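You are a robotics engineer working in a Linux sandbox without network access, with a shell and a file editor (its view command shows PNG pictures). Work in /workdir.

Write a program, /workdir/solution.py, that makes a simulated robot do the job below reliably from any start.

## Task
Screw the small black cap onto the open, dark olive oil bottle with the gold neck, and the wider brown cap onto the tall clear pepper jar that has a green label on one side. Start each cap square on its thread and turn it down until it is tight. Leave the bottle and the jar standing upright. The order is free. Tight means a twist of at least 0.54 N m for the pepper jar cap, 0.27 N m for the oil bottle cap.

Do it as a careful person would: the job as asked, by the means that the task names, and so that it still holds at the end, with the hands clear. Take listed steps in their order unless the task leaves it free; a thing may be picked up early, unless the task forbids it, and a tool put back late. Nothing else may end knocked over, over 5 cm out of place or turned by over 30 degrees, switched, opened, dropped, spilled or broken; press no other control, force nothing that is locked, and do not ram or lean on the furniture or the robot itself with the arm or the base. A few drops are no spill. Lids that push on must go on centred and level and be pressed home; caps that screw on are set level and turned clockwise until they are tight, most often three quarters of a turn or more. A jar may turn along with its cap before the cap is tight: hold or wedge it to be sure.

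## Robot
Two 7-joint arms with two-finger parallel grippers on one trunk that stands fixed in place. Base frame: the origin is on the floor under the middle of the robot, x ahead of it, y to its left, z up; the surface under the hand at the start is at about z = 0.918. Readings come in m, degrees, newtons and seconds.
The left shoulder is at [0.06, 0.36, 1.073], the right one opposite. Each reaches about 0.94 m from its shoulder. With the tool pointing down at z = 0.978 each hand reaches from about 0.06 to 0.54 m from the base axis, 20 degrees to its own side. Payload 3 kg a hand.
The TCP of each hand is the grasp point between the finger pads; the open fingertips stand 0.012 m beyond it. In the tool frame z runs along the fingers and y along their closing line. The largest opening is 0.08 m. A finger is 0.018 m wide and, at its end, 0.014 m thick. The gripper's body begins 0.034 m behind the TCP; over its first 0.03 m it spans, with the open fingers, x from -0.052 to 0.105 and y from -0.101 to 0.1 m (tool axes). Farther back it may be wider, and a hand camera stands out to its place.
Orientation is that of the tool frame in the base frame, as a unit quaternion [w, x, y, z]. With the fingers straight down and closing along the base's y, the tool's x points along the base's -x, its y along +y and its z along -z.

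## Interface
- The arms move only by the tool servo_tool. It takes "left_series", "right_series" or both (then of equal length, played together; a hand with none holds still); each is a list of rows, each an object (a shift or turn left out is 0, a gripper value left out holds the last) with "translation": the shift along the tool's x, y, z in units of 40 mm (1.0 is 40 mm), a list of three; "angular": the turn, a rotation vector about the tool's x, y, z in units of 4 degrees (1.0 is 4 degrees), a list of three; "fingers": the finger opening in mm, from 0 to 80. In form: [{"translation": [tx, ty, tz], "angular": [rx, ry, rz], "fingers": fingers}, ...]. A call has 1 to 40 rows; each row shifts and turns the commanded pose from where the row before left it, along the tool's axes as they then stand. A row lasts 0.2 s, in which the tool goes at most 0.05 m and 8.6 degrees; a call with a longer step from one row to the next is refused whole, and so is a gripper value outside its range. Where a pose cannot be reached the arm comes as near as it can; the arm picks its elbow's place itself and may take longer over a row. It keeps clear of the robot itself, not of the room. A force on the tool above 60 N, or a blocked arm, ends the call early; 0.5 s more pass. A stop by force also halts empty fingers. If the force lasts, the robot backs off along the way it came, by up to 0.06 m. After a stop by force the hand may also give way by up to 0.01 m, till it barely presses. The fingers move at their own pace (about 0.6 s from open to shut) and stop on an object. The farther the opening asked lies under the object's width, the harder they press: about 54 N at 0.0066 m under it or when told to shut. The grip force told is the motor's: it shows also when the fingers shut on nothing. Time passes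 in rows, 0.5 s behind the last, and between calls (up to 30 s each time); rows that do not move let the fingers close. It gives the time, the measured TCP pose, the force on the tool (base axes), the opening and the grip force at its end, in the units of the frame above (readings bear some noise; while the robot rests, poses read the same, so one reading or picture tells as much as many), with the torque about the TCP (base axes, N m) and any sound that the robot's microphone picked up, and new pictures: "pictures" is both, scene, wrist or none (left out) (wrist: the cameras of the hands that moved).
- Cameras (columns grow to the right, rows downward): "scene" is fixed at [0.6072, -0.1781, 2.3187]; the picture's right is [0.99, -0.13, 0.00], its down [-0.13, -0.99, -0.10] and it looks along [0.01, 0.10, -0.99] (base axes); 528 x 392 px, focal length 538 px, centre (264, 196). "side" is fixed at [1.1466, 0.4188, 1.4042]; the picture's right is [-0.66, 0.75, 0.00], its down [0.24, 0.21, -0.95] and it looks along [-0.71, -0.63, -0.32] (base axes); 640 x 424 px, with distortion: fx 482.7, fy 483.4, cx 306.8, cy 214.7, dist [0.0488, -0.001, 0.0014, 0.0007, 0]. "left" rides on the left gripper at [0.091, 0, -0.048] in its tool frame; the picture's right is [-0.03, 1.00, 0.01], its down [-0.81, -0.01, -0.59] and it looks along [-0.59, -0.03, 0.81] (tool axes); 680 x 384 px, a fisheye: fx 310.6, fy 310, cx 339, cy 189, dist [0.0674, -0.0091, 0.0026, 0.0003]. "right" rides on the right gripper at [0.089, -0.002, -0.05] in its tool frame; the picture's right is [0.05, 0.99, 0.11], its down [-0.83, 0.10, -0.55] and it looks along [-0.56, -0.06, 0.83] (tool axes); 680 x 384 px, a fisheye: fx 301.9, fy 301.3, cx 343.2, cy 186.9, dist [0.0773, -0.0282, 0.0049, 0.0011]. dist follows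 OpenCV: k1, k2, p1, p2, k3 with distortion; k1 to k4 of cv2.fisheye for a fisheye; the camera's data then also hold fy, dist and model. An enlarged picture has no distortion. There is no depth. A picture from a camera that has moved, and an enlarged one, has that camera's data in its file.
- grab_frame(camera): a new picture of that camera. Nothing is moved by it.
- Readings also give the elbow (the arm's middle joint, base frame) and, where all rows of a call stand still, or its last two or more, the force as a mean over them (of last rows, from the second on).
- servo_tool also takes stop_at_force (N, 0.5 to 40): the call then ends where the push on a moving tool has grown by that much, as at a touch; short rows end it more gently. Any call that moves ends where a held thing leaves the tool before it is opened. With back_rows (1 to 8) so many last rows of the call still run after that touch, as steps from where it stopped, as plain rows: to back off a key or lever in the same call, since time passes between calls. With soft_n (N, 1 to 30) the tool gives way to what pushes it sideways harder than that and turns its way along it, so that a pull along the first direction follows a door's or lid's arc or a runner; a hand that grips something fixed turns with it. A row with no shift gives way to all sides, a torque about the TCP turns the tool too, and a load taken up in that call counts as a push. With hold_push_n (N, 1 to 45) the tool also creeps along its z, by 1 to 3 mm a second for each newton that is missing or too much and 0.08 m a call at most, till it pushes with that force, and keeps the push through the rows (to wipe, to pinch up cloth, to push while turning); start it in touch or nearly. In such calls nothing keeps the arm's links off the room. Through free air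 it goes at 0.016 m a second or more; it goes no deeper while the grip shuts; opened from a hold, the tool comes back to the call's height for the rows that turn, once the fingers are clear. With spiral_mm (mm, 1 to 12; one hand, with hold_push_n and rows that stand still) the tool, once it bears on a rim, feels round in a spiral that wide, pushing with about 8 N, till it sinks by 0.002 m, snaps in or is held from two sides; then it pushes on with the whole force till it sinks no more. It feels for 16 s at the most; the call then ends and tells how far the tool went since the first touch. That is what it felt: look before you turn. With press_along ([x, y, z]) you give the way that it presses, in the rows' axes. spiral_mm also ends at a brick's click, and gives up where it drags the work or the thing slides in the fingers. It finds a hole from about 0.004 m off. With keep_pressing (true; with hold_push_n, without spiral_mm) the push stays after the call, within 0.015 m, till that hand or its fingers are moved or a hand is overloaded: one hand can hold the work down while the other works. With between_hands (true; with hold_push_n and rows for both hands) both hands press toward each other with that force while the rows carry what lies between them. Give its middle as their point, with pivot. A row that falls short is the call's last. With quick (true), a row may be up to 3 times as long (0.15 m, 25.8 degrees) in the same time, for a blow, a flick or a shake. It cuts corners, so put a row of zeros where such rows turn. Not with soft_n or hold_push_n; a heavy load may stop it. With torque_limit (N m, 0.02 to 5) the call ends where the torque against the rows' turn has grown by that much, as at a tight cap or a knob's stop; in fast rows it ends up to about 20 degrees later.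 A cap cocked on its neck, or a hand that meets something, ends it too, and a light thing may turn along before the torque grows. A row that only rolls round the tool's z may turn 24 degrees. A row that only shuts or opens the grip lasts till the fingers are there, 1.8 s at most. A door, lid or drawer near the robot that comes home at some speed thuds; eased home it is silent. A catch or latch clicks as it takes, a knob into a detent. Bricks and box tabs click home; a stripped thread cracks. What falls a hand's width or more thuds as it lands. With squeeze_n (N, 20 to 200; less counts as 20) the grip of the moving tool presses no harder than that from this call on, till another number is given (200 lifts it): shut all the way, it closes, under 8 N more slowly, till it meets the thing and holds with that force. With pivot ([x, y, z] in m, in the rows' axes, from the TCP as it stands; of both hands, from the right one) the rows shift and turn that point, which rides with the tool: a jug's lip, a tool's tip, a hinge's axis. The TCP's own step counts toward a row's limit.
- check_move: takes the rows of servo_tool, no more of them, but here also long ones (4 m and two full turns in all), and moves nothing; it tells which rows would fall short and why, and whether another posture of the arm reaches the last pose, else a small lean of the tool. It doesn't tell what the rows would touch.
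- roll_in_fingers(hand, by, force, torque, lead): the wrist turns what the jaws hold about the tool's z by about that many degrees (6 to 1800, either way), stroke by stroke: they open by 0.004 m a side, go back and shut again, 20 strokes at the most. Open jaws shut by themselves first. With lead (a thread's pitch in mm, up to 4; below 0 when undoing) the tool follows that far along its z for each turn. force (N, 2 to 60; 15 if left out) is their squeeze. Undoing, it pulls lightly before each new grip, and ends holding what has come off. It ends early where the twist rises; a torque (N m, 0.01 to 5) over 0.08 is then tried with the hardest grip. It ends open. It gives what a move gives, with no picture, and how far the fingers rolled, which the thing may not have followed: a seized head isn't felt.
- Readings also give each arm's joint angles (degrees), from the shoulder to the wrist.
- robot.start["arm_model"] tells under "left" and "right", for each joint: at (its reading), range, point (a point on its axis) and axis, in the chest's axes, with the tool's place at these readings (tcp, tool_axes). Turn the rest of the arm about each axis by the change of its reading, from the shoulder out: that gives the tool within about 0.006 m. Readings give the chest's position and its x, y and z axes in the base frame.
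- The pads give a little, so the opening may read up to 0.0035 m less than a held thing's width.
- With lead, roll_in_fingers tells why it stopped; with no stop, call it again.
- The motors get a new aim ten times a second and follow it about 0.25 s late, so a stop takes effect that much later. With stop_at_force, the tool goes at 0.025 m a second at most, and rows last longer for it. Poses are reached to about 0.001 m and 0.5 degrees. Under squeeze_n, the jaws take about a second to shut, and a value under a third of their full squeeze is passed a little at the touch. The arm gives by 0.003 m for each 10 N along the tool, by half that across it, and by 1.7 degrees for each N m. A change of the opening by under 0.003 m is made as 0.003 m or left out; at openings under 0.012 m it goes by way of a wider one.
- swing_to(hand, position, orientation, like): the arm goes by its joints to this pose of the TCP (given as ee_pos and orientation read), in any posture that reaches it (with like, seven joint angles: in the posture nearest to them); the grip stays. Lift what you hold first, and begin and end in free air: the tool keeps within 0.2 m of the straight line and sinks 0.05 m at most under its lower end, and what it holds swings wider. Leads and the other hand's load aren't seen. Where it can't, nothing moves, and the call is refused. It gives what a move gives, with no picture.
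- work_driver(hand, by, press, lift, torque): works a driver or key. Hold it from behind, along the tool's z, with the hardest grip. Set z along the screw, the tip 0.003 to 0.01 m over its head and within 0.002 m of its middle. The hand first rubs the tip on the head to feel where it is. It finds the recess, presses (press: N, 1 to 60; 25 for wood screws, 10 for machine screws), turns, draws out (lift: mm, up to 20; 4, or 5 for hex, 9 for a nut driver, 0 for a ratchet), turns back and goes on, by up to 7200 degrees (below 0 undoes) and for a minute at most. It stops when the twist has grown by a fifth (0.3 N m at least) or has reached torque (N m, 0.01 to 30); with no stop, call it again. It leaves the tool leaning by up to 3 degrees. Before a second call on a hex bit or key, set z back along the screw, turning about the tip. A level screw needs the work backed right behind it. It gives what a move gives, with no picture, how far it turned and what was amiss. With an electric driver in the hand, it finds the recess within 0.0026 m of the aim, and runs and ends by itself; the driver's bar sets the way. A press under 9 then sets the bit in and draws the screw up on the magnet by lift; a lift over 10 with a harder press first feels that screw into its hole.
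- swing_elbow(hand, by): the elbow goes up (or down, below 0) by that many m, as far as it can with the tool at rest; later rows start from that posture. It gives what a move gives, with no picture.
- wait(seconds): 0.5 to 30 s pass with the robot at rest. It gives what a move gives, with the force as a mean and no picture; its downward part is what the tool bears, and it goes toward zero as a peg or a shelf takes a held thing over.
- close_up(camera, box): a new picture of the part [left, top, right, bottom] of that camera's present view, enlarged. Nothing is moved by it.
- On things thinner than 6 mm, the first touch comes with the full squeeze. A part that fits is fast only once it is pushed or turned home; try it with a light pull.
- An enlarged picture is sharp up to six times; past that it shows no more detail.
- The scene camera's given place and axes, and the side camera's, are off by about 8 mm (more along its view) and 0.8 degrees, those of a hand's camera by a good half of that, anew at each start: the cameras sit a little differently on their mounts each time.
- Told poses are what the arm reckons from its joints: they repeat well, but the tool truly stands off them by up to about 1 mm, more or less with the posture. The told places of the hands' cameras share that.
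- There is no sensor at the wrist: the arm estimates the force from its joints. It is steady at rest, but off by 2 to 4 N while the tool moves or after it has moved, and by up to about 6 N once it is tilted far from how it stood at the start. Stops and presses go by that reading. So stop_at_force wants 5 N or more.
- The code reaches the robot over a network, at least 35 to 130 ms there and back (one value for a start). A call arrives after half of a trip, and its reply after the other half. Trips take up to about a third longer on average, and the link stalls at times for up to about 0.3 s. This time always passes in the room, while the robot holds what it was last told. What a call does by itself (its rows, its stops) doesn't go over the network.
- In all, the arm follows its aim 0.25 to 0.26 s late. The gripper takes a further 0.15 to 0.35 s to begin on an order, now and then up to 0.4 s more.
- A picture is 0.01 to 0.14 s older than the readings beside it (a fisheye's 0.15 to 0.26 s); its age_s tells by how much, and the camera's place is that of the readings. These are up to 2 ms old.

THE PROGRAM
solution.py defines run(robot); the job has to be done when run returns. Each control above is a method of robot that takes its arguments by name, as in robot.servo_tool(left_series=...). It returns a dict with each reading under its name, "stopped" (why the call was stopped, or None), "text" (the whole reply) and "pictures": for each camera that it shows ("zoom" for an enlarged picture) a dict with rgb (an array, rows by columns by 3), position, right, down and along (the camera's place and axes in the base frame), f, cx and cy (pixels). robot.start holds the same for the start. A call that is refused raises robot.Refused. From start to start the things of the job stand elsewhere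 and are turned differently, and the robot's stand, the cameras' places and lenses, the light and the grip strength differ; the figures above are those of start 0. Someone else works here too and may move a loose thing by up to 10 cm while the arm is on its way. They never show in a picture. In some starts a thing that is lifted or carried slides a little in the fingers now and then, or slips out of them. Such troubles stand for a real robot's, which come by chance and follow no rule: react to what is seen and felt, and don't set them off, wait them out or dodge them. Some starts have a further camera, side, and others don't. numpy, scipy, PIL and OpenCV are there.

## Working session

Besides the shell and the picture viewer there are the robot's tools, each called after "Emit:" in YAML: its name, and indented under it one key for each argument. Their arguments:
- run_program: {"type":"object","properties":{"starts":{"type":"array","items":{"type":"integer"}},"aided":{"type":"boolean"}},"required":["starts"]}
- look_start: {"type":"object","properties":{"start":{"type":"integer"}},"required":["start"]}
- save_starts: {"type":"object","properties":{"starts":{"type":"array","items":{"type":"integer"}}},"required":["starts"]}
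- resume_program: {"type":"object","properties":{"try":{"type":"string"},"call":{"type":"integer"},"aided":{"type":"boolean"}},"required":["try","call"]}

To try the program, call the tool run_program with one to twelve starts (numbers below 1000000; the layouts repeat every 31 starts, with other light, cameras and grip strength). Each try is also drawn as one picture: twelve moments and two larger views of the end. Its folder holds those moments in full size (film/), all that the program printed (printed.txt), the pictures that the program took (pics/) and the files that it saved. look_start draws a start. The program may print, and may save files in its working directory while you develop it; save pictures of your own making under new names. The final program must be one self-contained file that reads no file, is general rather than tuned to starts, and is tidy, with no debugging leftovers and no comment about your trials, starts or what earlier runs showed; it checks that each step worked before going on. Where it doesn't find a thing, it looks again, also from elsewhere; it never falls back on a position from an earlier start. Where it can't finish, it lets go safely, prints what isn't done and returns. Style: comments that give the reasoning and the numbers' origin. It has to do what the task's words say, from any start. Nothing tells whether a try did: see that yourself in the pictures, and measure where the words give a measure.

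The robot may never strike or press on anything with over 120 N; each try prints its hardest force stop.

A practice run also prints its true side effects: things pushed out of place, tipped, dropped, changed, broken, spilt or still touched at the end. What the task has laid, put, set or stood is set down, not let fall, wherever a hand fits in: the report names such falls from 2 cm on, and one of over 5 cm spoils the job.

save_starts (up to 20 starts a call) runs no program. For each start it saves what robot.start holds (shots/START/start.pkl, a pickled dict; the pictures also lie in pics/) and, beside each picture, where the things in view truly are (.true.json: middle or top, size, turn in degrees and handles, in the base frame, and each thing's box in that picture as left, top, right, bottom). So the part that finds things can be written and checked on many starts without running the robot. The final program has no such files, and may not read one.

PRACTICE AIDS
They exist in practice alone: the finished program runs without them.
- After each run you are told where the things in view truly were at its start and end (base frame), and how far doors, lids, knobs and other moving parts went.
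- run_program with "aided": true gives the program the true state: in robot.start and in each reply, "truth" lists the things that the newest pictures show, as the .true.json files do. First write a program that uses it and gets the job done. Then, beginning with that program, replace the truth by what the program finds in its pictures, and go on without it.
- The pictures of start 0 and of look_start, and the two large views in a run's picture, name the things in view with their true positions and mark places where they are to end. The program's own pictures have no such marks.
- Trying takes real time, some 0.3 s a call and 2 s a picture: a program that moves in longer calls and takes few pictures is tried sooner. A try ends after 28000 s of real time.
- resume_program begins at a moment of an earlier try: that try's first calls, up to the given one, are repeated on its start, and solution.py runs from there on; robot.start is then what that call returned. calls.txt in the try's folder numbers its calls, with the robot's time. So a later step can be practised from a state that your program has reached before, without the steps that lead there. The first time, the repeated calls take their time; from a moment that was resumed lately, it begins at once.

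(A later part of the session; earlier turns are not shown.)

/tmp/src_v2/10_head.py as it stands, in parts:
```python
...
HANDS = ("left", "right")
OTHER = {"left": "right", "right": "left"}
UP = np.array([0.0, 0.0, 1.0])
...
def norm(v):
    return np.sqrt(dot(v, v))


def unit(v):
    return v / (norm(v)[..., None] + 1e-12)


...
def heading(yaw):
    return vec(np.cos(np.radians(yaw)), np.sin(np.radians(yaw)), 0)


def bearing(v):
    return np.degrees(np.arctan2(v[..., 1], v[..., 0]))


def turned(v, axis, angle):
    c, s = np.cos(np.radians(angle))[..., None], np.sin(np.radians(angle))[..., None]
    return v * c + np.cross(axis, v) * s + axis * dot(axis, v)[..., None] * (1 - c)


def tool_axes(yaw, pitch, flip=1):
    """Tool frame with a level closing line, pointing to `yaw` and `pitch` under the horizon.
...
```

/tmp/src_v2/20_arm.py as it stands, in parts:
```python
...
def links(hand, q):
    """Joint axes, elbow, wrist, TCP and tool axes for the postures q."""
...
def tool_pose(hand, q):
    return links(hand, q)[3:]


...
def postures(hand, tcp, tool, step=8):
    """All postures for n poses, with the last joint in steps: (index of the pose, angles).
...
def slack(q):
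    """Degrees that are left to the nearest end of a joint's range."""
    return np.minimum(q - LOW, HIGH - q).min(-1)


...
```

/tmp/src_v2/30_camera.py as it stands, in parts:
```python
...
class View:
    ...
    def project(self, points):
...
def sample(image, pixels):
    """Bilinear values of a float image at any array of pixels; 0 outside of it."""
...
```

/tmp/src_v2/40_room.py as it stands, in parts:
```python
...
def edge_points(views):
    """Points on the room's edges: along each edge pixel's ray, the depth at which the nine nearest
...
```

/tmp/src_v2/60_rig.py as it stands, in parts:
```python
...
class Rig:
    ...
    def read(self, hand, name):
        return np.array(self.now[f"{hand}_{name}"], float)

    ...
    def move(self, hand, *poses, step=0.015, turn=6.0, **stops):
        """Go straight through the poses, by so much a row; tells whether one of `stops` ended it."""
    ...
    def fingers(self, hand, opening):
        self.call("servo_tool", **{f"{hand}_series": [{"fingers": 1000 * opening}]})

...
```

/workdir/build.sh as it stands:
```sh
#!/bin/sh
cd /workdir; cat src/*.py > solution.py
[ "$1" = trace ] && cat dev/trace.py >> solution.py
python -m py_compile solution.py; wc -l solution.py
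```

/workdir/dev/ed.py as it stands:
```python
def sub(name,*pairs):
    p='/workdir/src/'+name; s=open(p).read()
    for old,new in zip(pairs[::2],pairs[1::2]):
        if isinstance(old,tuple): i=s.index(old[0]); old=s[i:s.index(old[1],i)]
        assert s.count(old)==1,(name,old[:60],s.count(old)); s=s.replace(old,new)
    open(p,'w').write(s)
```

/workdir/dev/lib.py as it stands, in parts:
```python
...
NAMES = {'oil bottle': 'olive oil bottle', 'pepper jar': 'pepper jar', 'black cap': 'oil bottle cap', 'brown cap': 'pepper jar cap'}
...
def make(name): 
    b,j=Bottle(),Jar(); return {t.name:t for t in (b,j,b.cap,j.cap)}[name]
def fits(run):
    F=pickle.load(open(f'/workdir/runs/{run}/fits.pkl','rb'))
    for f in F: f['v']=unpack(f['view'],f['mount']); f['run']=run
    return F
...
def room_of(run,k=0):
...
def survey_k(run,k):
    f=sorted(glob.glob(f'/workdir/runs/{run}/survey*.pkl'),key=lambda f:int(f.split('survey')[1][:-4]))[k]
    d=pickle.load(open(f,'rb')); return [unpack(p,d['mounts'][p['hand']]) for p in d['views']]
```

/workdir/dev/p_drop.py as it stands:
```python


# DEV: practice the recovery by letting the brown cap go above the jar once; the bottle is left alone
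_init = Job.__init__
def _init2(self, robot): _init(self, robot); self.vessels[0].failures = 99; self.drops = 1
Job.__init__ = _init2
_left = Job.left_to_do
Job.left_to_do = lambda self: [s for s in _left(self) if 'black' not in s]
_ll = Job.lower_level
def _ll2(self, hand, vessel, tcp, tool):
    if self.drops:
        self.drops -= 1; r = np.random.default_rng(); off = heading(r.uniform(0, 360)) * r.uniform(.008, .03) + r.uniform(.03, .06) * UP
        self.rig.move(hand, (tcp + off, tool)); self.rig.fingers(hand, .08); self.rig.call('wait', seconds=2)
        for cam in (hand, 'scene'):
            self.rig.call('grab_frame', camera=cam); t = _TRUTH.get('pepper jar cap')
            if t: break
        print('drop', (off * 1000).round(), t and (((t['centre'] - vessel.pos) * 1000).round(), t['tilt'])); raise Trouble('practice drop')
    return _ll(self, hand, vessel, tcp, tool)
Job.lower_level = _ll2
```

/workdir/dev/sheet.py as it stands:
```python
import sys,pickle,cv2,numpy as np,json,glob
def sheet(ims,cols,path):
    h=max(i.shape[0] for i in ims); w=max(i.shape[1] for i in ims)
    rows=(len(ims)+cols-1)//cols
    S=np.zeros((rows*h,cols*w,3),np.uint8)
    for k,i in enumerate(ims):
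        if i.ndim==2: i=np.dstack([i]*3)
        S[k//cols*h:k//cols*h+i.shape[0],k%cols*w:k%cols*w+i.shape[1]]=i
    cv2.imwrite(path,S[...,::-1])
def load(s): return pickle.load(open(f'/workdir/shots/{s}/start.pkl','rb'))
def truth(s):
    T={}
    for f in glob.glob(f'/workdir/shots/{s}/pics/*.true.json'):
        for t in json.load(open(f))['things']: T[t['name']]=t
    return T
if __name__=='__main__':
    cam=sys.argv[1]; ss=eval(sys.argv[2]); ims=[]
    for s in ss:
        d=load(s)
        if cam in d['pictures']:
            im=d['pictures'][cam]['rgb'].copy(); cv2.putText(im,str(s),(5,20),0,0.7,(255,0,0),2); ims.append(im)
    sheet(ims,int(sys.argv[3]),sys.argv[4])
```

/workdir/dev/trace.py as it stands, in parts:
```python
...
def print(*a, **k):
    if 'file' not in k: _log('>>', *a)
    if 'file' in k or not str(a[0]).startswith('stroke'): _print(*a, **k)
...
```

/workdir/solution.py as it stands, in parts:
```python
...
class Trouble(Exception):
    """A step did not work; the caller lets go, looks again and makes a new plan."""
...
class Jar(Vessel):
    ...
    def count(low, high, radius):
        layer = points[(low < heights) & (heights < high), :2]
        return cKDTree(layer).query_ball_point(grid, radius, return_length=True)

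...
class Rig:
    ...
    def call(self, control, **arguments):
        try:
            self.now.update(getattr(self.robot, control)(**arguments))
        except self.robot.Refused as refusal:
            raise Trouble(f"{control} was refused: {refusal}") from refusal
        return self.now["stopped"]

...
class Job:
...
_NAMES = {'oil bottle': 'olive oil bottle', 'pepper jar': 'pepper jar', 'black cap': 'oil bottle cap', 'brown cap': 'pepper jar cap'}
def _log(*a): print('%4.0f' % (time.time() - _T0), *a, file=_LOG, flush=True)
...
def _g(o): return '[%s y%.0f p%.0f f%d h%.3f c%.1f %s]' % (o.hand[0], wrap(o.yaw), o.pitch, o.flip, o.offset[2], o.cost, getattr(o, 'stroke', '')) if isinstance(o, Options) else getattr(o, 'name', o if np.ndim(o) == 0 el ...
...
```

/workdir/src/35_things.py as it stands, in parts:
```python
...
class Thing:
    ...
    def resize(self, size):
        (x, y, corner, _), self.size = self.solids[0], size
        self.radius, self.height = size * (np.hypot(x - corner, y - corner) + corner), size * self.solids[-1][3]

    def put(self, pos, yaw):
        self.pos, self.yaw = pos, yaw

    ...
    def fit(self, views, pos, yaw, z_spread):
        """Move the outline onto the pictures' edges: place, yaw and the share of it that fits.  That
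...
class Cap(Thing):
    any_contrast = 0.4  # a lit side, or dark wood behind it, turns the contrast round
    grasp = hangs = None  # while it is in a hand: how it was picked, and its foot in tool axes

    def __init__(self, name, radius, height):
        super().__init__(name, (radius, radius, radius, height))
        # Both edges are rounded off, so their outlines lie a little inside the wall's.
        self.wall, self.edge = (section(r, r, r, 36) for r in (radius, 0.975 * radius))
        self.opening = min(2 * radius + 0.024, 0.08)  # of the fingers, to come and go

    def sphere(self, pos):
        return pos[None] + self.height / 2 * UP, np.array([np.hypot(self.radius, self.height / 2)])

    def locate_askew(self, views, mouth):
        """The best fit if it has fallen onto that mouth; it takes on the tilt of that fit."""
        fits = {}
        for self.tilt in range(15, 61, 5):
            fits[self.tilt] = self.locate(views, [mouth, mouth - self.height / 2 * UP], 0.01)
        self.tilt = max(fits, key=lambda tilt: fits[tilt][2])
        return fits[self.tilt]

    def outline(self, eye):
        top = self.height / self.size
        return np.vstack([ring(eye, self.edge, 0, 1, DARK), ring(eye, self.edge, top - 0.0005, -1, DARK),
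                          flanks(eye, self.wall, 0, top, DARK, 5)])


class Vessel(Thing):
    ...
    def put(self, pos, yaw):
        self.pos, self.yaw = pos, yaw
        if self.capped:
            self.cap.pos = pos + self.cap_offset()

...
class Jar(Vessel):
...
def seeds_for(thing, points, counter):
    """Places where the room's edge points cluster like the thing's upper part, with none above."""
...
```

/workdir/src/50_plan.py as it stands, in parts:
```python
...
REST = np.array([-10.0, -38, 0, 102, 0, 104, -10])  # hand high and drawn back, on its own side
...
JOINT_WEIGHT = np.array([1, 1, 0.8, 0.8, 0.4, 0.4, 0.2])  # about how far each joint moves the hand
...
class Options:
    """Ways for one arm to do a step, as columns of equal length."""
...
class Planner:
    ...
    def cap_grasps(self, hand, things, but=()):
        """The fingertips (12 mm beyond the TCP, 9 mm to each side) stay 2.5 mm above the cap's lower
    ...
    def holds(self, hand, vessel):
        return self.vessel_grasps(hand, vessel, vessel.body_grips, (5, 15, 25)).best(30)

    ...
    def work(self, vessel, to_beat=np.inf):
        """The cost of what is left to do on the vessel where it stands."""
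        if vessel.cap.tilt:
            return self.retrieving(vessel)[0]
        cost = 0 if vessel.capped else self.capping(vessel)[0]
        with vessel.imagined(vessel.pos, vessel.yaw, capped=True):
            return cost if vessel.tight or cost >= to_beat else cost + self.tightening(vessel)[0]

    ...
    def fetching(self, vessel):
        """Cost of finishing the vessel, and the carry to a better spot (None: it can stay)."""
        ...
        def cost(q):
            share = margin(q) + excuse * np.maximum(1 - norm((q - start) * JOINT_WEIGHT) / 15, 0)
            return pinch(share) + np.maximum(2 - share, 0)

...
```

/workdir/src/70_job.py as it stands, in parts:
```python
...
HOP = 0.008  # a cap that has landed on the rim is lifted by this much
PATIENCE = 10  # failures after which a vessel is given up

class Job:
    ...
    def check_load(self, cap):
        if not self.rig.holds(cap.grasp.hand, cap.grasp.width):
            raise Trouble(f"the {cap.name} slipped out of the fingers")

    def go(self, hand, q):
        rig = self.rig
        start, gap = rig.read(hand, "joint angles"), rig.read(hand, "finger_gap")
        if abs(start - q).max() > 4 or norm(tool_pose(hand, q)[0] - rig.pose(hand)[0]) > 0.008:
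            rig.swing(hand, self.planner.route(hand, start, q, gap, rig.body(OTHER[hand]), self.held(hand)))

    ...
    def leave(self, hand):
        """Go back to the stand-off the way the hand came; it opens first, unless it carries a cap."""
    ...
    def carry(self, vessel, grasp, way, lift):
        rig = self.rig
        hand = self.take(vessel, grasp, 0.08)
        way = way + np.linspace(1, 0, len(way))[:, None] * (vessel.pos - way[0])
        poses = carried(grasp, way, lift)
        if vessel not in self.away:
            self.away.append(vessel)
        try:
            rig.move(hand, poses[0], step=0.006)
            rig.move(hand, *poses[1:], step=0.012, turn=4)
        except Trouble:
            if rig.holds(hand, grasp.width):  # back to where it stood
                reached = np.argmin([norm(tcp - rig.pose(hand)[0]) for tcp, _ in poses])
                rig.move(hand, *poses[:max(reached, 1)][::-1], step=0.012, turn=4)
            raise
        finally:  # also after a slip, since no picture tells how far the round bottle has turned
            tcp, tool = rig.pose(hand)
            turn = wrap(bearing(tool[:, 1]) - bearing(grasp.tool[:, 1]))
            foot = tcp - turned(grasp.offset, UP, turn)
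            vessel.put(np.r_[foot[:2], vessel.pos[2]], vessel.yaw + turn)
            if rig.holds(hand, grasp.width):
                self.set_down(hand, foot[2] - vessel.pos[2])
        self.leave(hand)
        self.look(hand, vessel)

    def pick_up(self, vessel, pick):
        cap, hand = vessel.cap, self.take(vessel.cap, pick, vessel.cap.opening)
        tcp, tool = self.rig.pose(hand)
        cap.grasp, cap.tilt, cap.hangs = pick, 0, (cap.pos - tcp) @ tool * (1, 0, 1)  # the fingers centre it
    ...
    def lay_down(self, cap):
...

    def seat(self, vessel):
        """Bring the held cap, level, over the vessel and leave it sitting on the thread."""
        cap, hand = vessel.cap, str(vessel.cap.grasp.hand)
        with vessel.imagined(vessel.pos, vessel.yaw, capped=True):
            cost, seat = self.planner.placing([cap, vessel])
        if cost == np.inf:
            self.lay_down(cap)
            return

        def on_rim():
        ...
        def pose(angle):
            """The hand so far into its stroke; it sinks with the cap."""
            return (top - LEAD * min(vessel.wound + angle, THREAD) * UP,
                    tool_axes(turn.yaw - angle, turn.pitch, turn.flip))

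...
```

Emit:
run_program:
  starts: [1,5,13,26,30,24]
  aided: true

```text
start 1: the program ran to its end; ended at 504 s after 147 calls; force stops 0; side effects: none; picture: runs/068_start1/film.png
truly, at the start (base frame, m): olive oil bottle middle [0.433, 0.085, 1.026], turned 43.0 degrees; pepper jar middle [0.676, -0.071, 1.003], turned 0.0 degrees; vinegar bottle cap middle [0.553, -0.223, 1.165], turned -156.0 degrees; paper bag middle [0.564, -0.216, 1.037]; vinegar bottle middle [0.553, -0.222, 1.038], turned -156.0 degrees; salt jar clasp middle [0.648, 0.445, 0.99], turned to 0.0 degrees (shut 0.0, open 100.0); oil bottle cap middle [0.616, 0.168, 0.914], turned -102.0 degrees; salt jar lid middle [0.69, 0.455, 0.984], turned to -0.0 degrees (shut 0.0, open 125.0)
truly, at the end (base frame, m): olive oil bottle middle [0.433, 0.085, 1.026], turned 43.0 degrees; pepper jar middle [0.676, -0.07, 1.003], turned 0.0 degrees; vinegar bottle cap middle [0.553, -0.223, 1.165], turned -156.0 degrees; paper towel roll middle [0.457, -0.506, 1.073], turned -60.0 degrees
truly, parts that move: salt jar clasp turns from 0 (shut) to 100 (open) degrees: 0 at the start, 0 to 0 on the way, 0 at the end; salt jar lid turns from 0 (shut) to 125 (open) degrees: -0 at the start, -0 to -0 on the way, -0 at the end; food cupboard right door turns from 0 (shut) to 105 (open) degrees: 0 at the start, 0 to 0 on the way, 0 at the end
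drop [24. 10. 37.] (array([105., -56.,  11.]), 180)
Looking again, since practice drop.
The brown cap is not to be seen standing on the counter.
The brown cap is not to be seen standing on the counter.
The brown cap is not to be seen standing on the counter.
The brown cap is not to be seen standing on the counter.
The brown cap is not to be seen standing on the counter.
Not done: the brown cap is not tight on the pepper jar
calls 147 real 900

start 5: the program ran to its end; ended at 345 s after 182 calls; force stops 0; side effects: none; picture: runs/068_start5/film.png
truly, at the start (base frame, m): olive oil bottle middle [0.367, -0.061, 1.028], turned 81.0 degrees; pepper jar middle [0.719, -0.171, 1.005], turned -169.0 degrees; vinegar bottle cap middle [0.53, -0.311, 1.167], turned -166.0 degrees; paper bag middle [0.542, -0.306, 1.039]; vinegar bottle middle [0.53, -0.311, 1.04], turned -166.0 degrees; paper towel roll middle [0.474, -0.576, 1.079], turned -88.0 degrees; paper towel stand middle [0.473, -0.575, 1.078], turned -58.0 degrees; squash end middle [0.834, -0.262, 0.957], turned -176.0 degrees
truly, at the end (base frame, m): olive oil bottle middle [0.367, -0.061, 1.028], turned 81.0 degrees; pepper jar middle [0.72, -0.17, 1.005], turned -170.0 degrees; vinegar bottle cap middle [0.53, -0.311, 1.167], turned -166.0 degrees; paper towel roll middle [0.474, -0.576, 1.079], turned -88.0 degrees; paper bag middle [0.542, -0.306, 1.039]
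truly, parts that move: salt jar clasp turns from 0 (shut) to 100 (open) degrees: 0 at the start, 0 to 0 on the way, 0 at the end; salt jar lid turns from 0 (shut) to 125 (open) degrees: -0 at the start, -0 to -0 on the way, -0 at the end
drop [-10.   8.  52.] (array([-44., 119.,  11.]), 0)
Looking again, since practice drop.
The brown cap is tight on the pepper jar: 0.82 N m after 272 degrees.
calls 182 real 539

start 13: the program ran to its end; ended at 2178 s after 1199 calls; force stops 0; side effects: none; picture: runs/068_start13/film.png
truly, at the start (base frame, m): olive oil bottle middle [0.493, -0.042, 1.027], turned -114.0 degrees; pepper jar middle [0.62, -0.121, 1.004], turned 61.0 degrees; vinegar bottle cap middle [0.594, -0.313, 1.166], turned -160.0 degrees; paper bag middle [0.605, -0.307, 1.038]; vinegar bottle middle [0.594, -0.312, 1.039], turned -160.0 degrees; paper towel roll middle [0.562, -0.518, 1.077], turned -163.0 degrees
truly, at the end (base frame, m): olive oil bottle middle [0.493, -0.042, 1.027], turned -114.0 degrees; pepper jar middle [0.621, -0.122, 1.004], turned 60.0 degrees; vinegar bottle cap middle [0.594, -0.313, 1.166], turned -160.0 degrees; paper towel roll middle [0.562, -0.518, 1.077], turned -163.0 degrees
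truly, parts that move: salt jar clasp turns from 0 (shut) to 100 (open) degrees: 0 at the start, 0 to 0 on the way, 0 at the end; salt jar lid turns from 0 (shut) to 125 (open) degrees: -0 at the start, -0 to -0 on the way, -0 at the end
drop [19.  3. 58.] (array([123.,  81.,  11.]), 180)
Looking again, since practice drop.
Looking again, since the brown cap did not go over the neck.
Looking again, since the brown cap did not go over the neck.
Looking again, since the brown cap did not go over the neck.
Looking again, since the brown cap did not go over the neck.
Looking again, since the brown cap did not go over the neck.
Looking again, since the brown cap did not go over the neck.
Looking again, since the brown cap did not go over the neck.
Looking again, since the brown cap did not go over the neck.
Looking again, since the brown cap did not go over the neck.
Not done: the brown cap is not tight on the pepper jar
calls 1199 real 3188

start 26: the program ran to its end; ended at 324 s after 154 calls; force stops 0; side effects: none; picture: runs/068_start26/film.png
truly, at the start (base frame, m): olive oil bottle middle [0.446, -0.066, 1.03], turned 23.0 degrees; pepper jar middle [0.54, 0.039, 1.007], turned 75.0 degrees; vinegar bottle cap middle [0.49, -0.248, 1.169], turned -167.0 degrees; paper bag middle [0.502, -0.244, 1.041]; vinegar bottle middle [0.49, -0.248, 1.043], turned -167.0 degrees; paper towel roll middle [0.407, -0.456, 1.084], turned -82.0 degrees; salt jar clasp middle [0.742, 0.365, 0.995], turned to 0.0 degrees (shut 0.0, open 100.0); salt jar lid middle [0.77, 0.399, 0.989], turned to -0.0 degrees (shut 0.0, open 125.0); oil bottle cap middle [0.68, 0.13, 0.918], turned -73.0 degrees; salt jar middle [0.77, 0.399, 0.946], turned -39.0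 degrees
truly, at the end (base frame, m): olive oil bottle middle [0.446, -0.066, 1.03], turned 23.0 degrees; pepper jar middle [0.539, 0.039, 1.007], turned 74.0 degrees; vinegar bottle cap middle [0.49, -0.248, 1.169], turned -167.0 degrees; paper towel roll middle [0.407, -0.456, 1.084], turned -82.0 degrees
truly, parts that move: salt jar clasp turns from 0 (shut) to 100 (open) degrees: 0 at the start, 0 to 0 on the way, 0 at the end; salt jar lid turns from 0 (shut) to 125 (open) degrees: -0 at the start, -0 to -0 on the way, -0 at the end; food cupboard right door turns from 0 (shut) to 105 (open) degrees: 0 at the start, 0 to 0 on the way, 0 at the end; mixer speed dial turns from 0 (shut) to 120 (open) degrees: 0 at the start, 0 to 0 on the way, 0 at the end
drop [22. 11. 44.] (array([179., 225.,  12.]), 0)
Looking again, since practice drop.
The brown cap is tight on the pepper jar: 0.78 N m after 272 degrees.
calls 154 real 570

start 30: the program ran to its end; ended at 1514 s after 408 calls; force stops 0; side effects: none; picture: runs/068_start30/film.png
truly, at the start (base frame, m): olive oil bottle middle [0.387, -0.072, 1.041], turned -136.0 degrees; pepper jar middle [0.671, -0.153, 1.018], turned -5.0 degrees; vinegar bottle cap middle [0.526, -0.324, 1.18], turned -163.0 degrees; paper bag middle [0.538, -0.319, 1.052]; vinegar bottle middle [0.526, -0.324, 1.054], turned -163.0 degrees; paper towel roll middle [0.502, -0.591, 1.089], turned -143.0 degrees; pepper jar cap middle [0.645, -0.033, 0.931], turned -126.0 degrees
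truly, at the end (base frame, m): olive oil bottle middle [0.387, -0.072, 1.041], turned -136.0 degrees; pepper jar middle [0.671, -0.153, 1.018], turned -5.0 degrees; vinegar bottle cap middle [0.526, -0.324, 1.18], turned -163.0 degrees; paper towel roll middle [0.502, -0.591, 1.089], turned -143.0 degrees; paper bag middle [0.538, -0.319, 1.052]; vinegar bottle middle [0.526, -0.324, 1.054], turned -163.0 degrees
truly, parts that move: salt jar clasp turns from 0 (shut) to 100 (open) degrees: 0 at the start, 0 to 0 on the way, 0 at the end; salt jar lid turns from 0 (shut) to 125 (open) degrees: -0 at the start, -0 to -0 on the way, -0 at the end; food cupboard right door turns from 0 (shut) to 105 (open) degrees: 0 at the start, 0 to 0 on the way, 0 at the end
drop [-11. -26.  34.] (array([ -5., -79.,  11.]), 180)
Looking again, since practice drop.
Looking again, since the hands find no way to deal with the pepper jar.
The brown cap is not to be seen standing on the counter.
Looking again, since the hands find no way to deal with the pepper jar.
Looking again, since the hands find no way to deal with the pepper jar.
The brown cap is not to be seen standing on the counter.
Looking again, since the hands find no way to deal with the pepper jar.
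Looking again, since the hands find no way to deal with the pepper jar.
The brown cap is not to be seen standing on the counter.
Looking again, since the hands find no way to deal with the pepper jar.
Looking again, since the hands find no way to deal with the pepper jar.
The brown cap is not to be seen standing on the counter.
Looking again, since the hands find no way to deal with the pepper jar.
Looking again, since the hands find no way to deal with the pepper jar.
The brown cap is not to be seen standing on the counter.
The brown cap is not to be seen standing on the counter.
Not done: the brown cap is not tight on the pepper jar
calls 408 real 2634

start 24: the program ran to its end; ended at 2240 s after 1192 calls; force stops 0; side effects: none; picture: runs/068_start24/film.png
truly, at the start (base frame, m): olive oil bottle middle [0.362, -0.086, 1.045], turned 110.0 degrees; pepper jar middle [0.686, -0.074, 1.022], turned 175.0 degrees; vinegar bottle cap middle [0.537, -0.207, 1.184], turned -162.0 degrees; paper bag middle [0.549, -0.201, 1.056]; vinegar bottle middle [0.537, -0.206, 1.058], turned -162.0 degrees; paper towel roll middle [0.498, -0.516, 1.1], turned -105.0 degrees
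truly, at the end (base frame, m): olive oil bottle middle [0.362, -0.086, 1.045], turned 110.0 degrees; pepper jar middle [0.7, -0.072, 1.022], turned 174.0 degrees; vinegar bottle cap middle [0.537, -0.207, 1.184], turned -162.0 degrees; paper towel roll middle [0.498, -0.516, 1.1], turned -105.0 degrees
truly, parts that move: salt jar clasp turns from 0 (shut) to 100 (open) degrees: 0 at the start, 0 to 0 on the way, 0 at the end; salt jar lid turns from 0 (shut) to 125 (open) degrees: -0 at the start, -0 to -0 on the way, -0 at the end; food cupboard right door turns from 0 (shut) to 105 (open) degrees: 0 at the start, 0 to 0 on the way, 0 at the end; mixer speed dial turns from 0 (shut) to 120 (open) degrees: 0 at the start, 0 to 0 on the way, 0 at the end
drop [-16.  -7.  39.] (array([-76., -11.,  11.]), 180)
Looking again, since practice drop.
Looking again, since the brown cap did not go over the neck.
Looking again, since the brown cap did not go over the neck.
Looking again, since the brown cap did not go over the neck.
Looking again, since the brown cap did not go over the neck.
Looking again, since the brown cap did not go over the neck.
Looking again, since the brown cap did not go over the neck.
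Looking again, since the brown cap did not go over the neck.
Looking again, since the brown cap did not go over the neck.
Looking again, since the brown cap did not go over the neck.
Not done: the brown cap is not tight on the pepper jar
calls 1192 real 3309
```

```bash
cd /workdir; export OMP_NUM_THREADS=1 OPENBLAS_NUM_THREADS=1; for s in 1 13 30 24; do grep -h "locate brown" runs/068_start$s/log.txt | grep -v " 1\.[01][0-9]* *\]" | head -4 | cut -c1-100; done; cat > dev/t55.py <<'EOF'
exec(open('/workdir/dev/lib.py').read())
from PIL import Image
rows=[]
for s,p in ((1,(.781,-.127,.904)),(13,(.743,-.04,.905)),(30,(.666,-.232,.919)),(24,(.61,-.085,.923))):
    V=survey_k(f'068_start{s}',1); p=np.array(p); T=[]
    for v in sorted(V,key=lambda v:norm(v.pos-p)):
        u=v.project(p).astype(int)
        if 45<u[0]<635 and 45<u[1]<339 and v.free[u[1],u[0]]>.5: T.append(cv2.resize(v.rgb[u[1]-45:u[1]+45,u[0]-45:u[0]+45],(225,225),interpolation=cv2.INTER_CUBIC))
    rows.append(np.hstack(T[:12:2]))
T=[]
for s in (13,24):
    F=[f for f in fits(f'068_start{s}') if f['name']=='brown cap']
    for f in (F[1],F[4],F[5]):
        u=f['v'].project(f['out'][0]+.012*UP).astype(int); u[1]=min(u[1],384-112); T.append(cv2.resize(f['v'].rgb[u[1]-112:u[1]+112,u[0]-112:u[0]+112],(225,225)))
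rows.append(np.hstack(T)); Image.fromarray(np.vstack(rows)).save('/tmp/m.png')
EOF
python3 dev/t55.py
```

```text
 136 locate brown cap [0.7109 0.0213 0.904 ] yaw 0.0 share 0.82 
 340 locate brown cap [0.8324 0.2899 0.9166] yaw 0.0 share 0.35 
 469 locate brown cap [0.8296 0.2877 0.9163] yaw 0.0 share 0.39 
 610 locate brown cap [0.6757 0.6652 0.9039] yaw 0.0 share 0.35 
 133 locate brown cap [0.7713 0.0097 0.905 ] yaw 0.0 share 0.82 
 334 locate brown cap [ 0.7423 -0.0415  0.9051] yaw 0.0 share 0.77 
 609 locate brown cap [0.6906 0.0216 0.904 ] yaw 0.0 share 0.79 
 875 locate brown cap [0.6493 0.089  0.905 ] yaw 0.0 share 0.82 
 120 locate brown cap [ 0.6457 -0.0333  0.919 ] yaw 0.0 share 0.82 
 301 locate brown cap [ 0.666  -0.2331  0.919 ] yaw 0.0 share 0.65 
 515 locate brown cap [ 0.6679 -0.2337  0.9157] yaw 0.0 share 0.54 
 656 locate brown cap [ 0.6662 -0.2342  0.9191] yaw 0.0 share 0.60 
 149 locate brown cap [0.7451 0.0294 0.9224] yaw 0.0 share 0.79 
 394 locate brown cap [0.461  0.0485 0.9242] yaw 0.0 share 0.78 
 686 locate brown cap [0.3897 0.0897 0.9239] yaw 0.0 share 0.73 
 948 locate brown cap [0.3794 0.1696 0.9234] yaw 0.0 share 0.79 
```

View /tmp/m.png

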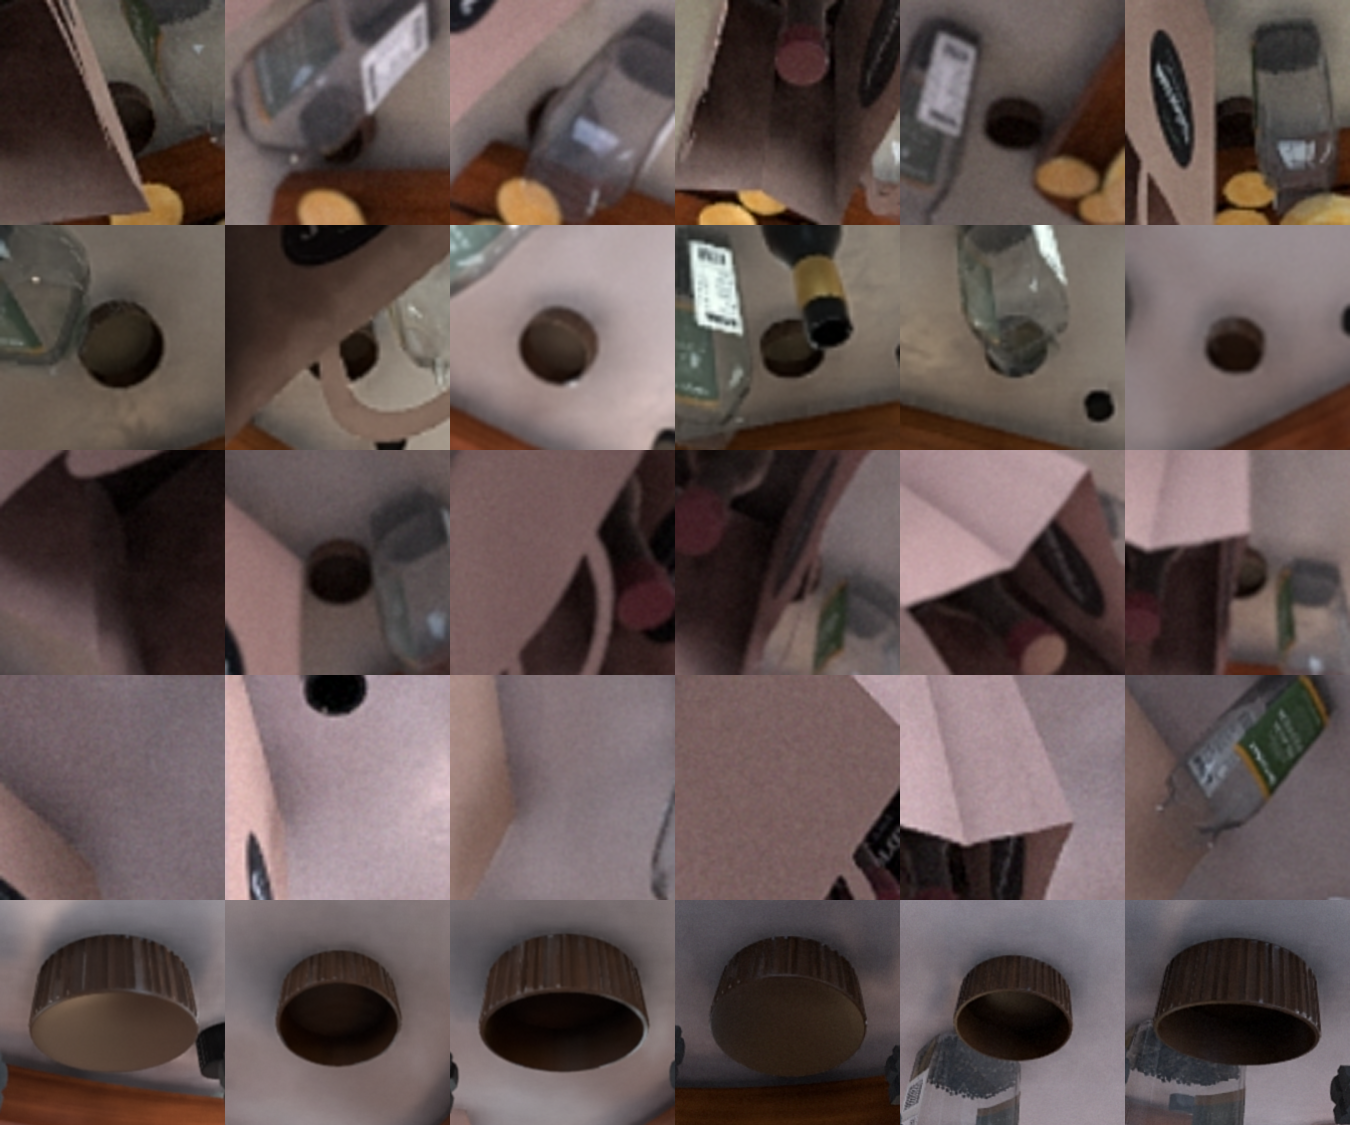

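```bash
cd /workdir && ./build.sh && export OMP_NUM_THREADS=1 OPENBLAS_NUM_THREADS=1; cat > dev/t56.py <<'EOF'
exec(open('/workdir/dev/lib.py').read())
def feat(c,v,pos):
    near=heading(bearing(v.pos-pos)+np.linspace(-50,50,21)); top=pos+c.height*UP
    g=lambda p: np.median(sample(v.soft,v.project(p))[...,:3].mean(-1))
    wall=g(pos+c.radius*near+.7*c.height*UP); far=g(top-.7*c.radius*near)
    return far/wall,(far+5)/(wall+5),wall,np.degrees(np.arcsin(unit(v.pos-top)[2]))
R={}
for r in sorted(glob.glob('/workdir/runs/0[36]*_start*/fits.pkl')):
    run=r.split('/')[-2]
    for f in fits(run):
        if 'cap' in f['name'] and f['out'][0][2]<.94 and f['out'][2]>.45:
            t=f['truth'].get(NAMES[f['name']]); c=make(f['name'])
            if t: R.setdefault((f['name'],t['tilt']>90,norm(f['pose'][0]-f['out'][0])<.06),[]).append(feat(c,f['v'],f['out'][0]))
for k in sorted(R):
    a=np.array(R[k]); print(k,len(a),'ratio',np.percentile(a[:,0],(0,5,50,95,100)).round(2),'wall',np.percentile(a[:,2],(0,50,100)).round(),'elev',a[:,3].min().round(),a[:,3].max().round())
EOF
python3 dev/t56.py
```

```text
1795 solution.py
('black cap', False, np.False_) 28 ratio [0.14 0.22 0.56 1.24 1.33] wall [15. 29. 59.] elev 45.0 81.0
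('black cap', False, np.True_) 28 ratio [0.15 0.18 1.07 2.47 4.69] wall [10. 19. 58.] elev 29.0 67.0
('brown cap', False, np.False_) 38 ratio [0.48 0.78 1.32 2.07 2.87] wall [27. 47. 78.] elev 34.0 78.0
('brown cap', False, np.True_) 38 ratio [0.   0.83 1.46 3.2  4.53] wall [26. 40. 53.] elev 16.0 63.0
('brown cap', True, np.False_) 18 ratio [0.22 0.22 0.32 0.51 0.51] wall [28. 45. 65.] elev 37.0 55.0
('brown cap', True, np.True_) 18 ratio [0.34 0.4  0.51 0.68 0.73] wall [26. 39. 58.] elev 21.0 39.0
```

```bash
cd /workdir && export OMP_NUM_THREADS=1 OPENBLAS_NUM_THREADS=1; cat > dev/t57.py <<'EOF'
exec(open('/workdir/dev/lib.py').read())
T=tool_axes(90,0,1)
for x,z in ((.5,1.42),(.56,1.42)):
    i,q=postures('right',np.array([x,-.04,z]),T[None],4); c=norm(((q-REST)*JOINT_WEIGHT)[:,:6]); q[:,6]=-45
    for k in np.argsort(c+100*(slack(q)<25))[:3]: print(x,z,q[k].round(),'slack %.0f'%slack(q[k]),'%.0f'%c[k],'elbow',links('right',q[k])[1].round(2),'wrist',links('right',q[k])[2].round(2))
EOF
python3 dev/t57.py
```

```text
0.5 1.42 [-44. -30.  45. 117. 110.  95. -45.] slack 54 68 elbow [ 0.02 -0.24  1.38] wrist [ 0.41 -0.25  1.43]
0.5 1.42 [-59. -40.  51. 118. 120. 105. -45.] slack 44 81 elbow [ 0.03 -0.19  1.35] wrist [ 0.41 -0.25  1.42]
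0.5 1.42 [-67. -48.  53. 119. 128. 112. -45.] slack 36 89 elbow [ 0.04 -0.15  1.32] wrist [ 0.41 -0.25  1.41]
0.56 1.42 [-64. -25.  62. 106. 111.  95. -45.] slack 53 87 elbow [ 0.08 -0.24  1.38] wrist [ 0.47 -0.25  1.43]
0.56 1.42 [-74. -36.  64. 107. 122. 105. -45.] slack 42 96 elbow [ 0.09 -0.19  1.35] wrist [ 0.47 -0.25  1.42]
0.56 1.42 [-80. -44.  64. 108. 130. 111. -45.] slack 34 102 elbow [ 0.1  -0.16  1.32] wrist [ 0.47 -0.25  1.41]
```

```bash
cd /workdir && grep -c "turn_over" src/70_job.py; cat > /tmp/e.py <<'EOF'
exec(open('/workdir/dev/ed.py').read())
sub('35_things.py',
'''    grasp = hangs = None  # while it is in a hand: how it was picked, and its foot in tool axes
''','''    grasp = hangs = None  # while it is in a hand: how it was picked, and its foot in tool axes
    suspect = False  # whether it may be upside down, which its outline does not tell
''')
sub('70_job.py',
'''PATIENCE = 10''','''FACING = [-64.0, -25, 62, 106, 111, 95]  # the hands point at each other, 0.08 m apart and high over the counter
PATIENCE = 10''',
'''    def seat(self, vessel):
''','''    def turn_over(self, cap):
        """Pass the held cap to the other hand, which takes it from its far side, fingers crosswise."""
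        rig, grasp = self.rig, cap.grasp
        giver, taker = str(grasp.hand), OTHER[grasp.hand]
        self.go(giver, np.r_[FACING, 0])
        tcp, tool = rig.pose(giver)
        tool = turned(tool.T, tool[:, 1], grasp.flip * (grasp.pitch - 90.0)).T  # takes out the grasp's lean
        rig.move(giver, (tcp, tool))
        rig.fingers(taker, cap.opening)
        self.go(taker, np.r_[FACING, -90])
        self.engaged[taker] = Options(rise=0), cap.opening
        facing, hangs = rig.pose(taker)[1], np.array([0, 0, 0.0145])  # as in a pick from straight above
        tcp = tcp + tool @ cap.hangs + cap.height * facing[:, 2] - facing @ hangs
        rig.move(taker, (tcp - 0.04 * facing[:, 2], facing), (tcp, facing), step=0.005, stop_at_force=10)
        rig.fingers(taker, 0)
        if rig.holds(taker, grasp.width):
            grasp.hand, grasp.pitch, cap.hangs = taker, 90, hangs
            self.engaged[giver] = self.engaged.pop(taker)
        self.leave(*self.engaged)

    def seat(self, vessel):
''',
'''        self.leave(hand)
        self.lay_down(cap)
''','''        self.leave(hand)
        if cap.suspect:
            self.turn_over(cap)
        cap.suspect = True
        self.lay_down(cap)
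''',
'''cap.grasp.width):
                cap.grasp = None
''','''cap.grasp.width):
                cap.grasp, cap.suspect = None, True
''')
EOF
python3 /tmp/e.py; ./build.sh; export OMP_NUM_THREADS=1 OPENBLAS_NUM_THREADS=1; cat > dev/t58.py <<'EOF'
exec(open('/workdir/dev/lib.py').read())
for q7 in (0,-90): print(*tool_pose('right',np.r_[FACING,q7]))
for s,p in ((1,(.781,-.127,.904)),(30,(.666,-.232,.919))):
  for k in (1,2,3):
    V=survey_k(f'068_start{s}',k); p=np.array(p); c=Jar().cap
    f=c.fit(V,p,0,.01); print(s,k,f[0],'%.2f'%f[2],np.sort([c.fit([v],f[0],0,1e-4)[2] for v in V])[::-1][:10].round(2))
  pts=edge_points(V); print([(x-p)[:2].round(2).tolist() for x in seeds_for(c,pts,p[2])],(norm(pts-p)<.05).sum())
  P,T=room_of(f'068_start{s}',0); T[3].put(f[0],0); t0=time.time(); print('work',P.work(T[1]),'fetch',P.fetching(T[1])[0],time.time()-t0)
  T[1].put(np.array([.6,.3,p[2]]),0); print([P.cap_grasps(h,[T[3]]).cost.min(initial=99) for h in HANDS])
EOF
python3 dev/t58.py
```

```text
0
1820 solution.py
[ 0.5617 -0.0419  1.4218] [[-0.9981  0.0604  0.0125]
 [ 0.0132  0.0106  0.9999]
 [ 0.0603  0.9981 -0.0113]]
[ 0.5617 -0.0419  1.4218] [[-0.0604 -0.9981  0.0125]
 [-0.0106  0.0132  0.9999]
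 [-0.9981  0.0603 -0.0113]]
1 1 [ 0.7817 -0.1268  0.9036] 0.65 [0.82 0.8  0.72 0.71 0.65 0.61 0.61 0.59 0.57 0.53]
1 2 [ 0.778  -0.1267  0.9051] 0.59 [0.76 0.76 0.72 0.61 0.57 0.57 0.55 0.52 0.49 0.49]
1 3 [ 0.7802 -0.1269  0.9028] 0.66 [0.74 0.74 0.73 0.72 0.65 0.65 0.64 0.63 0.59 0.57]
[[-0.18, 0.3], [-0.16, 0.29], [-0.15, 0.31], [-0.18, 0.28], [-0.38, -0.3], [0.04, 0.42], [-0.11, 0.78], [-0.02, 0.37]] 116
work inf fetch inf 21.501309394836426
[np.float64(99.0), np.float64(99.0)]
30 1 [ 0.666  -0.2331  0.919 ] 0.64 [0.82 0.8  0.76 0.74 0.74 0.55 0.49 0.49 0.49 0.49]
30 2 [ 0.668  -0.2337  0.9157] 0.54 [0.82 0.78 0.72 0.7  0.55 0.49 0.49 0.43 0.42 0.41]
30 3 [ 0.6662 -0.2342  0.9191] 0.60 [0.82 0.8  0.68 0.65 0.57 0.57 0.54 0.53 0.53 0.49]
[[-0.03, 0.34], [-0.01, 0.32], [-0.0, 0.35], [-0.0, -0.0], [0.19, 0.38], [0.12, 0.34], [0.14, 0.14], [0.08, 0.76]] 266
work inf fetch inf 19.464248180389404
[np.float64(99.0), np.float64(99.0)]
```

```bash
cd /workdir && cat > dev/p_drop2.py <<'EOF'


# DEV: practice the recoveries: each cap is first turned over; then the brown one is let go on the rim once
_seat = Job.seat; _done = set()
def _seat2(self, vessel):
    if vessel not in _done:
        _done.add(vessel); _log('== FLIP'); self.turn_over(vessel.cap); vessel.cap.suspect = True; self.lay_down(vessel.cap); return
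    _seat(self, vessel)
Job.seat = _seat2
_to = Job.turn_over; _flips = []
def _to2(self, cap):
    was = _g(cap.grasp); _to(self, cap); _flips.append(cap.name); h = str(cap.grasp.hand); self.rig.call('grab_frame', camera=h); t = _TRUTH.get(_NAMES[cap.name])
    print('flip', was, h, t and ((((t['centre'] - self.rig.pose(h)[0]) @ self.rig.pose(h)[1]) * 1000).round(), t['tilt']))
Job.turn_over = _to2
_ll = Job.lower_level
def _ll2(self, hand, vessel, tcp, tool):
    if vessel.roomy and _flips.count('brown cap') == 2 and 1 not in _done:
        _done.add(1); r = np.random.default_rng(); off = heading(r.uniform(0, 360)) * r.uniform(.007, .01) + r.uniform(.001, .006) * UP
        self.rig.move(hand, (tcp + off, tool)); self.rig.fingers(hand, .08); self.rig.call('wait', seconds=2); self.leave2(hand, vessel)
        self.rig.call('grab_frame', camera=hand); t = _TRUTH.get('pepper jar cap')
        print('drop', (off * 1000).round(), t and (((t['centre'] - vessel.pos) * 1000).round(), t['tilt'])); raise Trouble('practice drop')
    return _ll(self, hand, vessel, tcp, tool)
Job.lower_level = _ll2
def _leave2(self, hand, vessel): vessel.cap.grasp = None; self.leave(hand)
Job.leave2 = _leave2
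PATIENCE = 5
EOF
./build.sh trace && cat dev/p_drop2.py >> solution.py
```

```text
1898 solution.py
```

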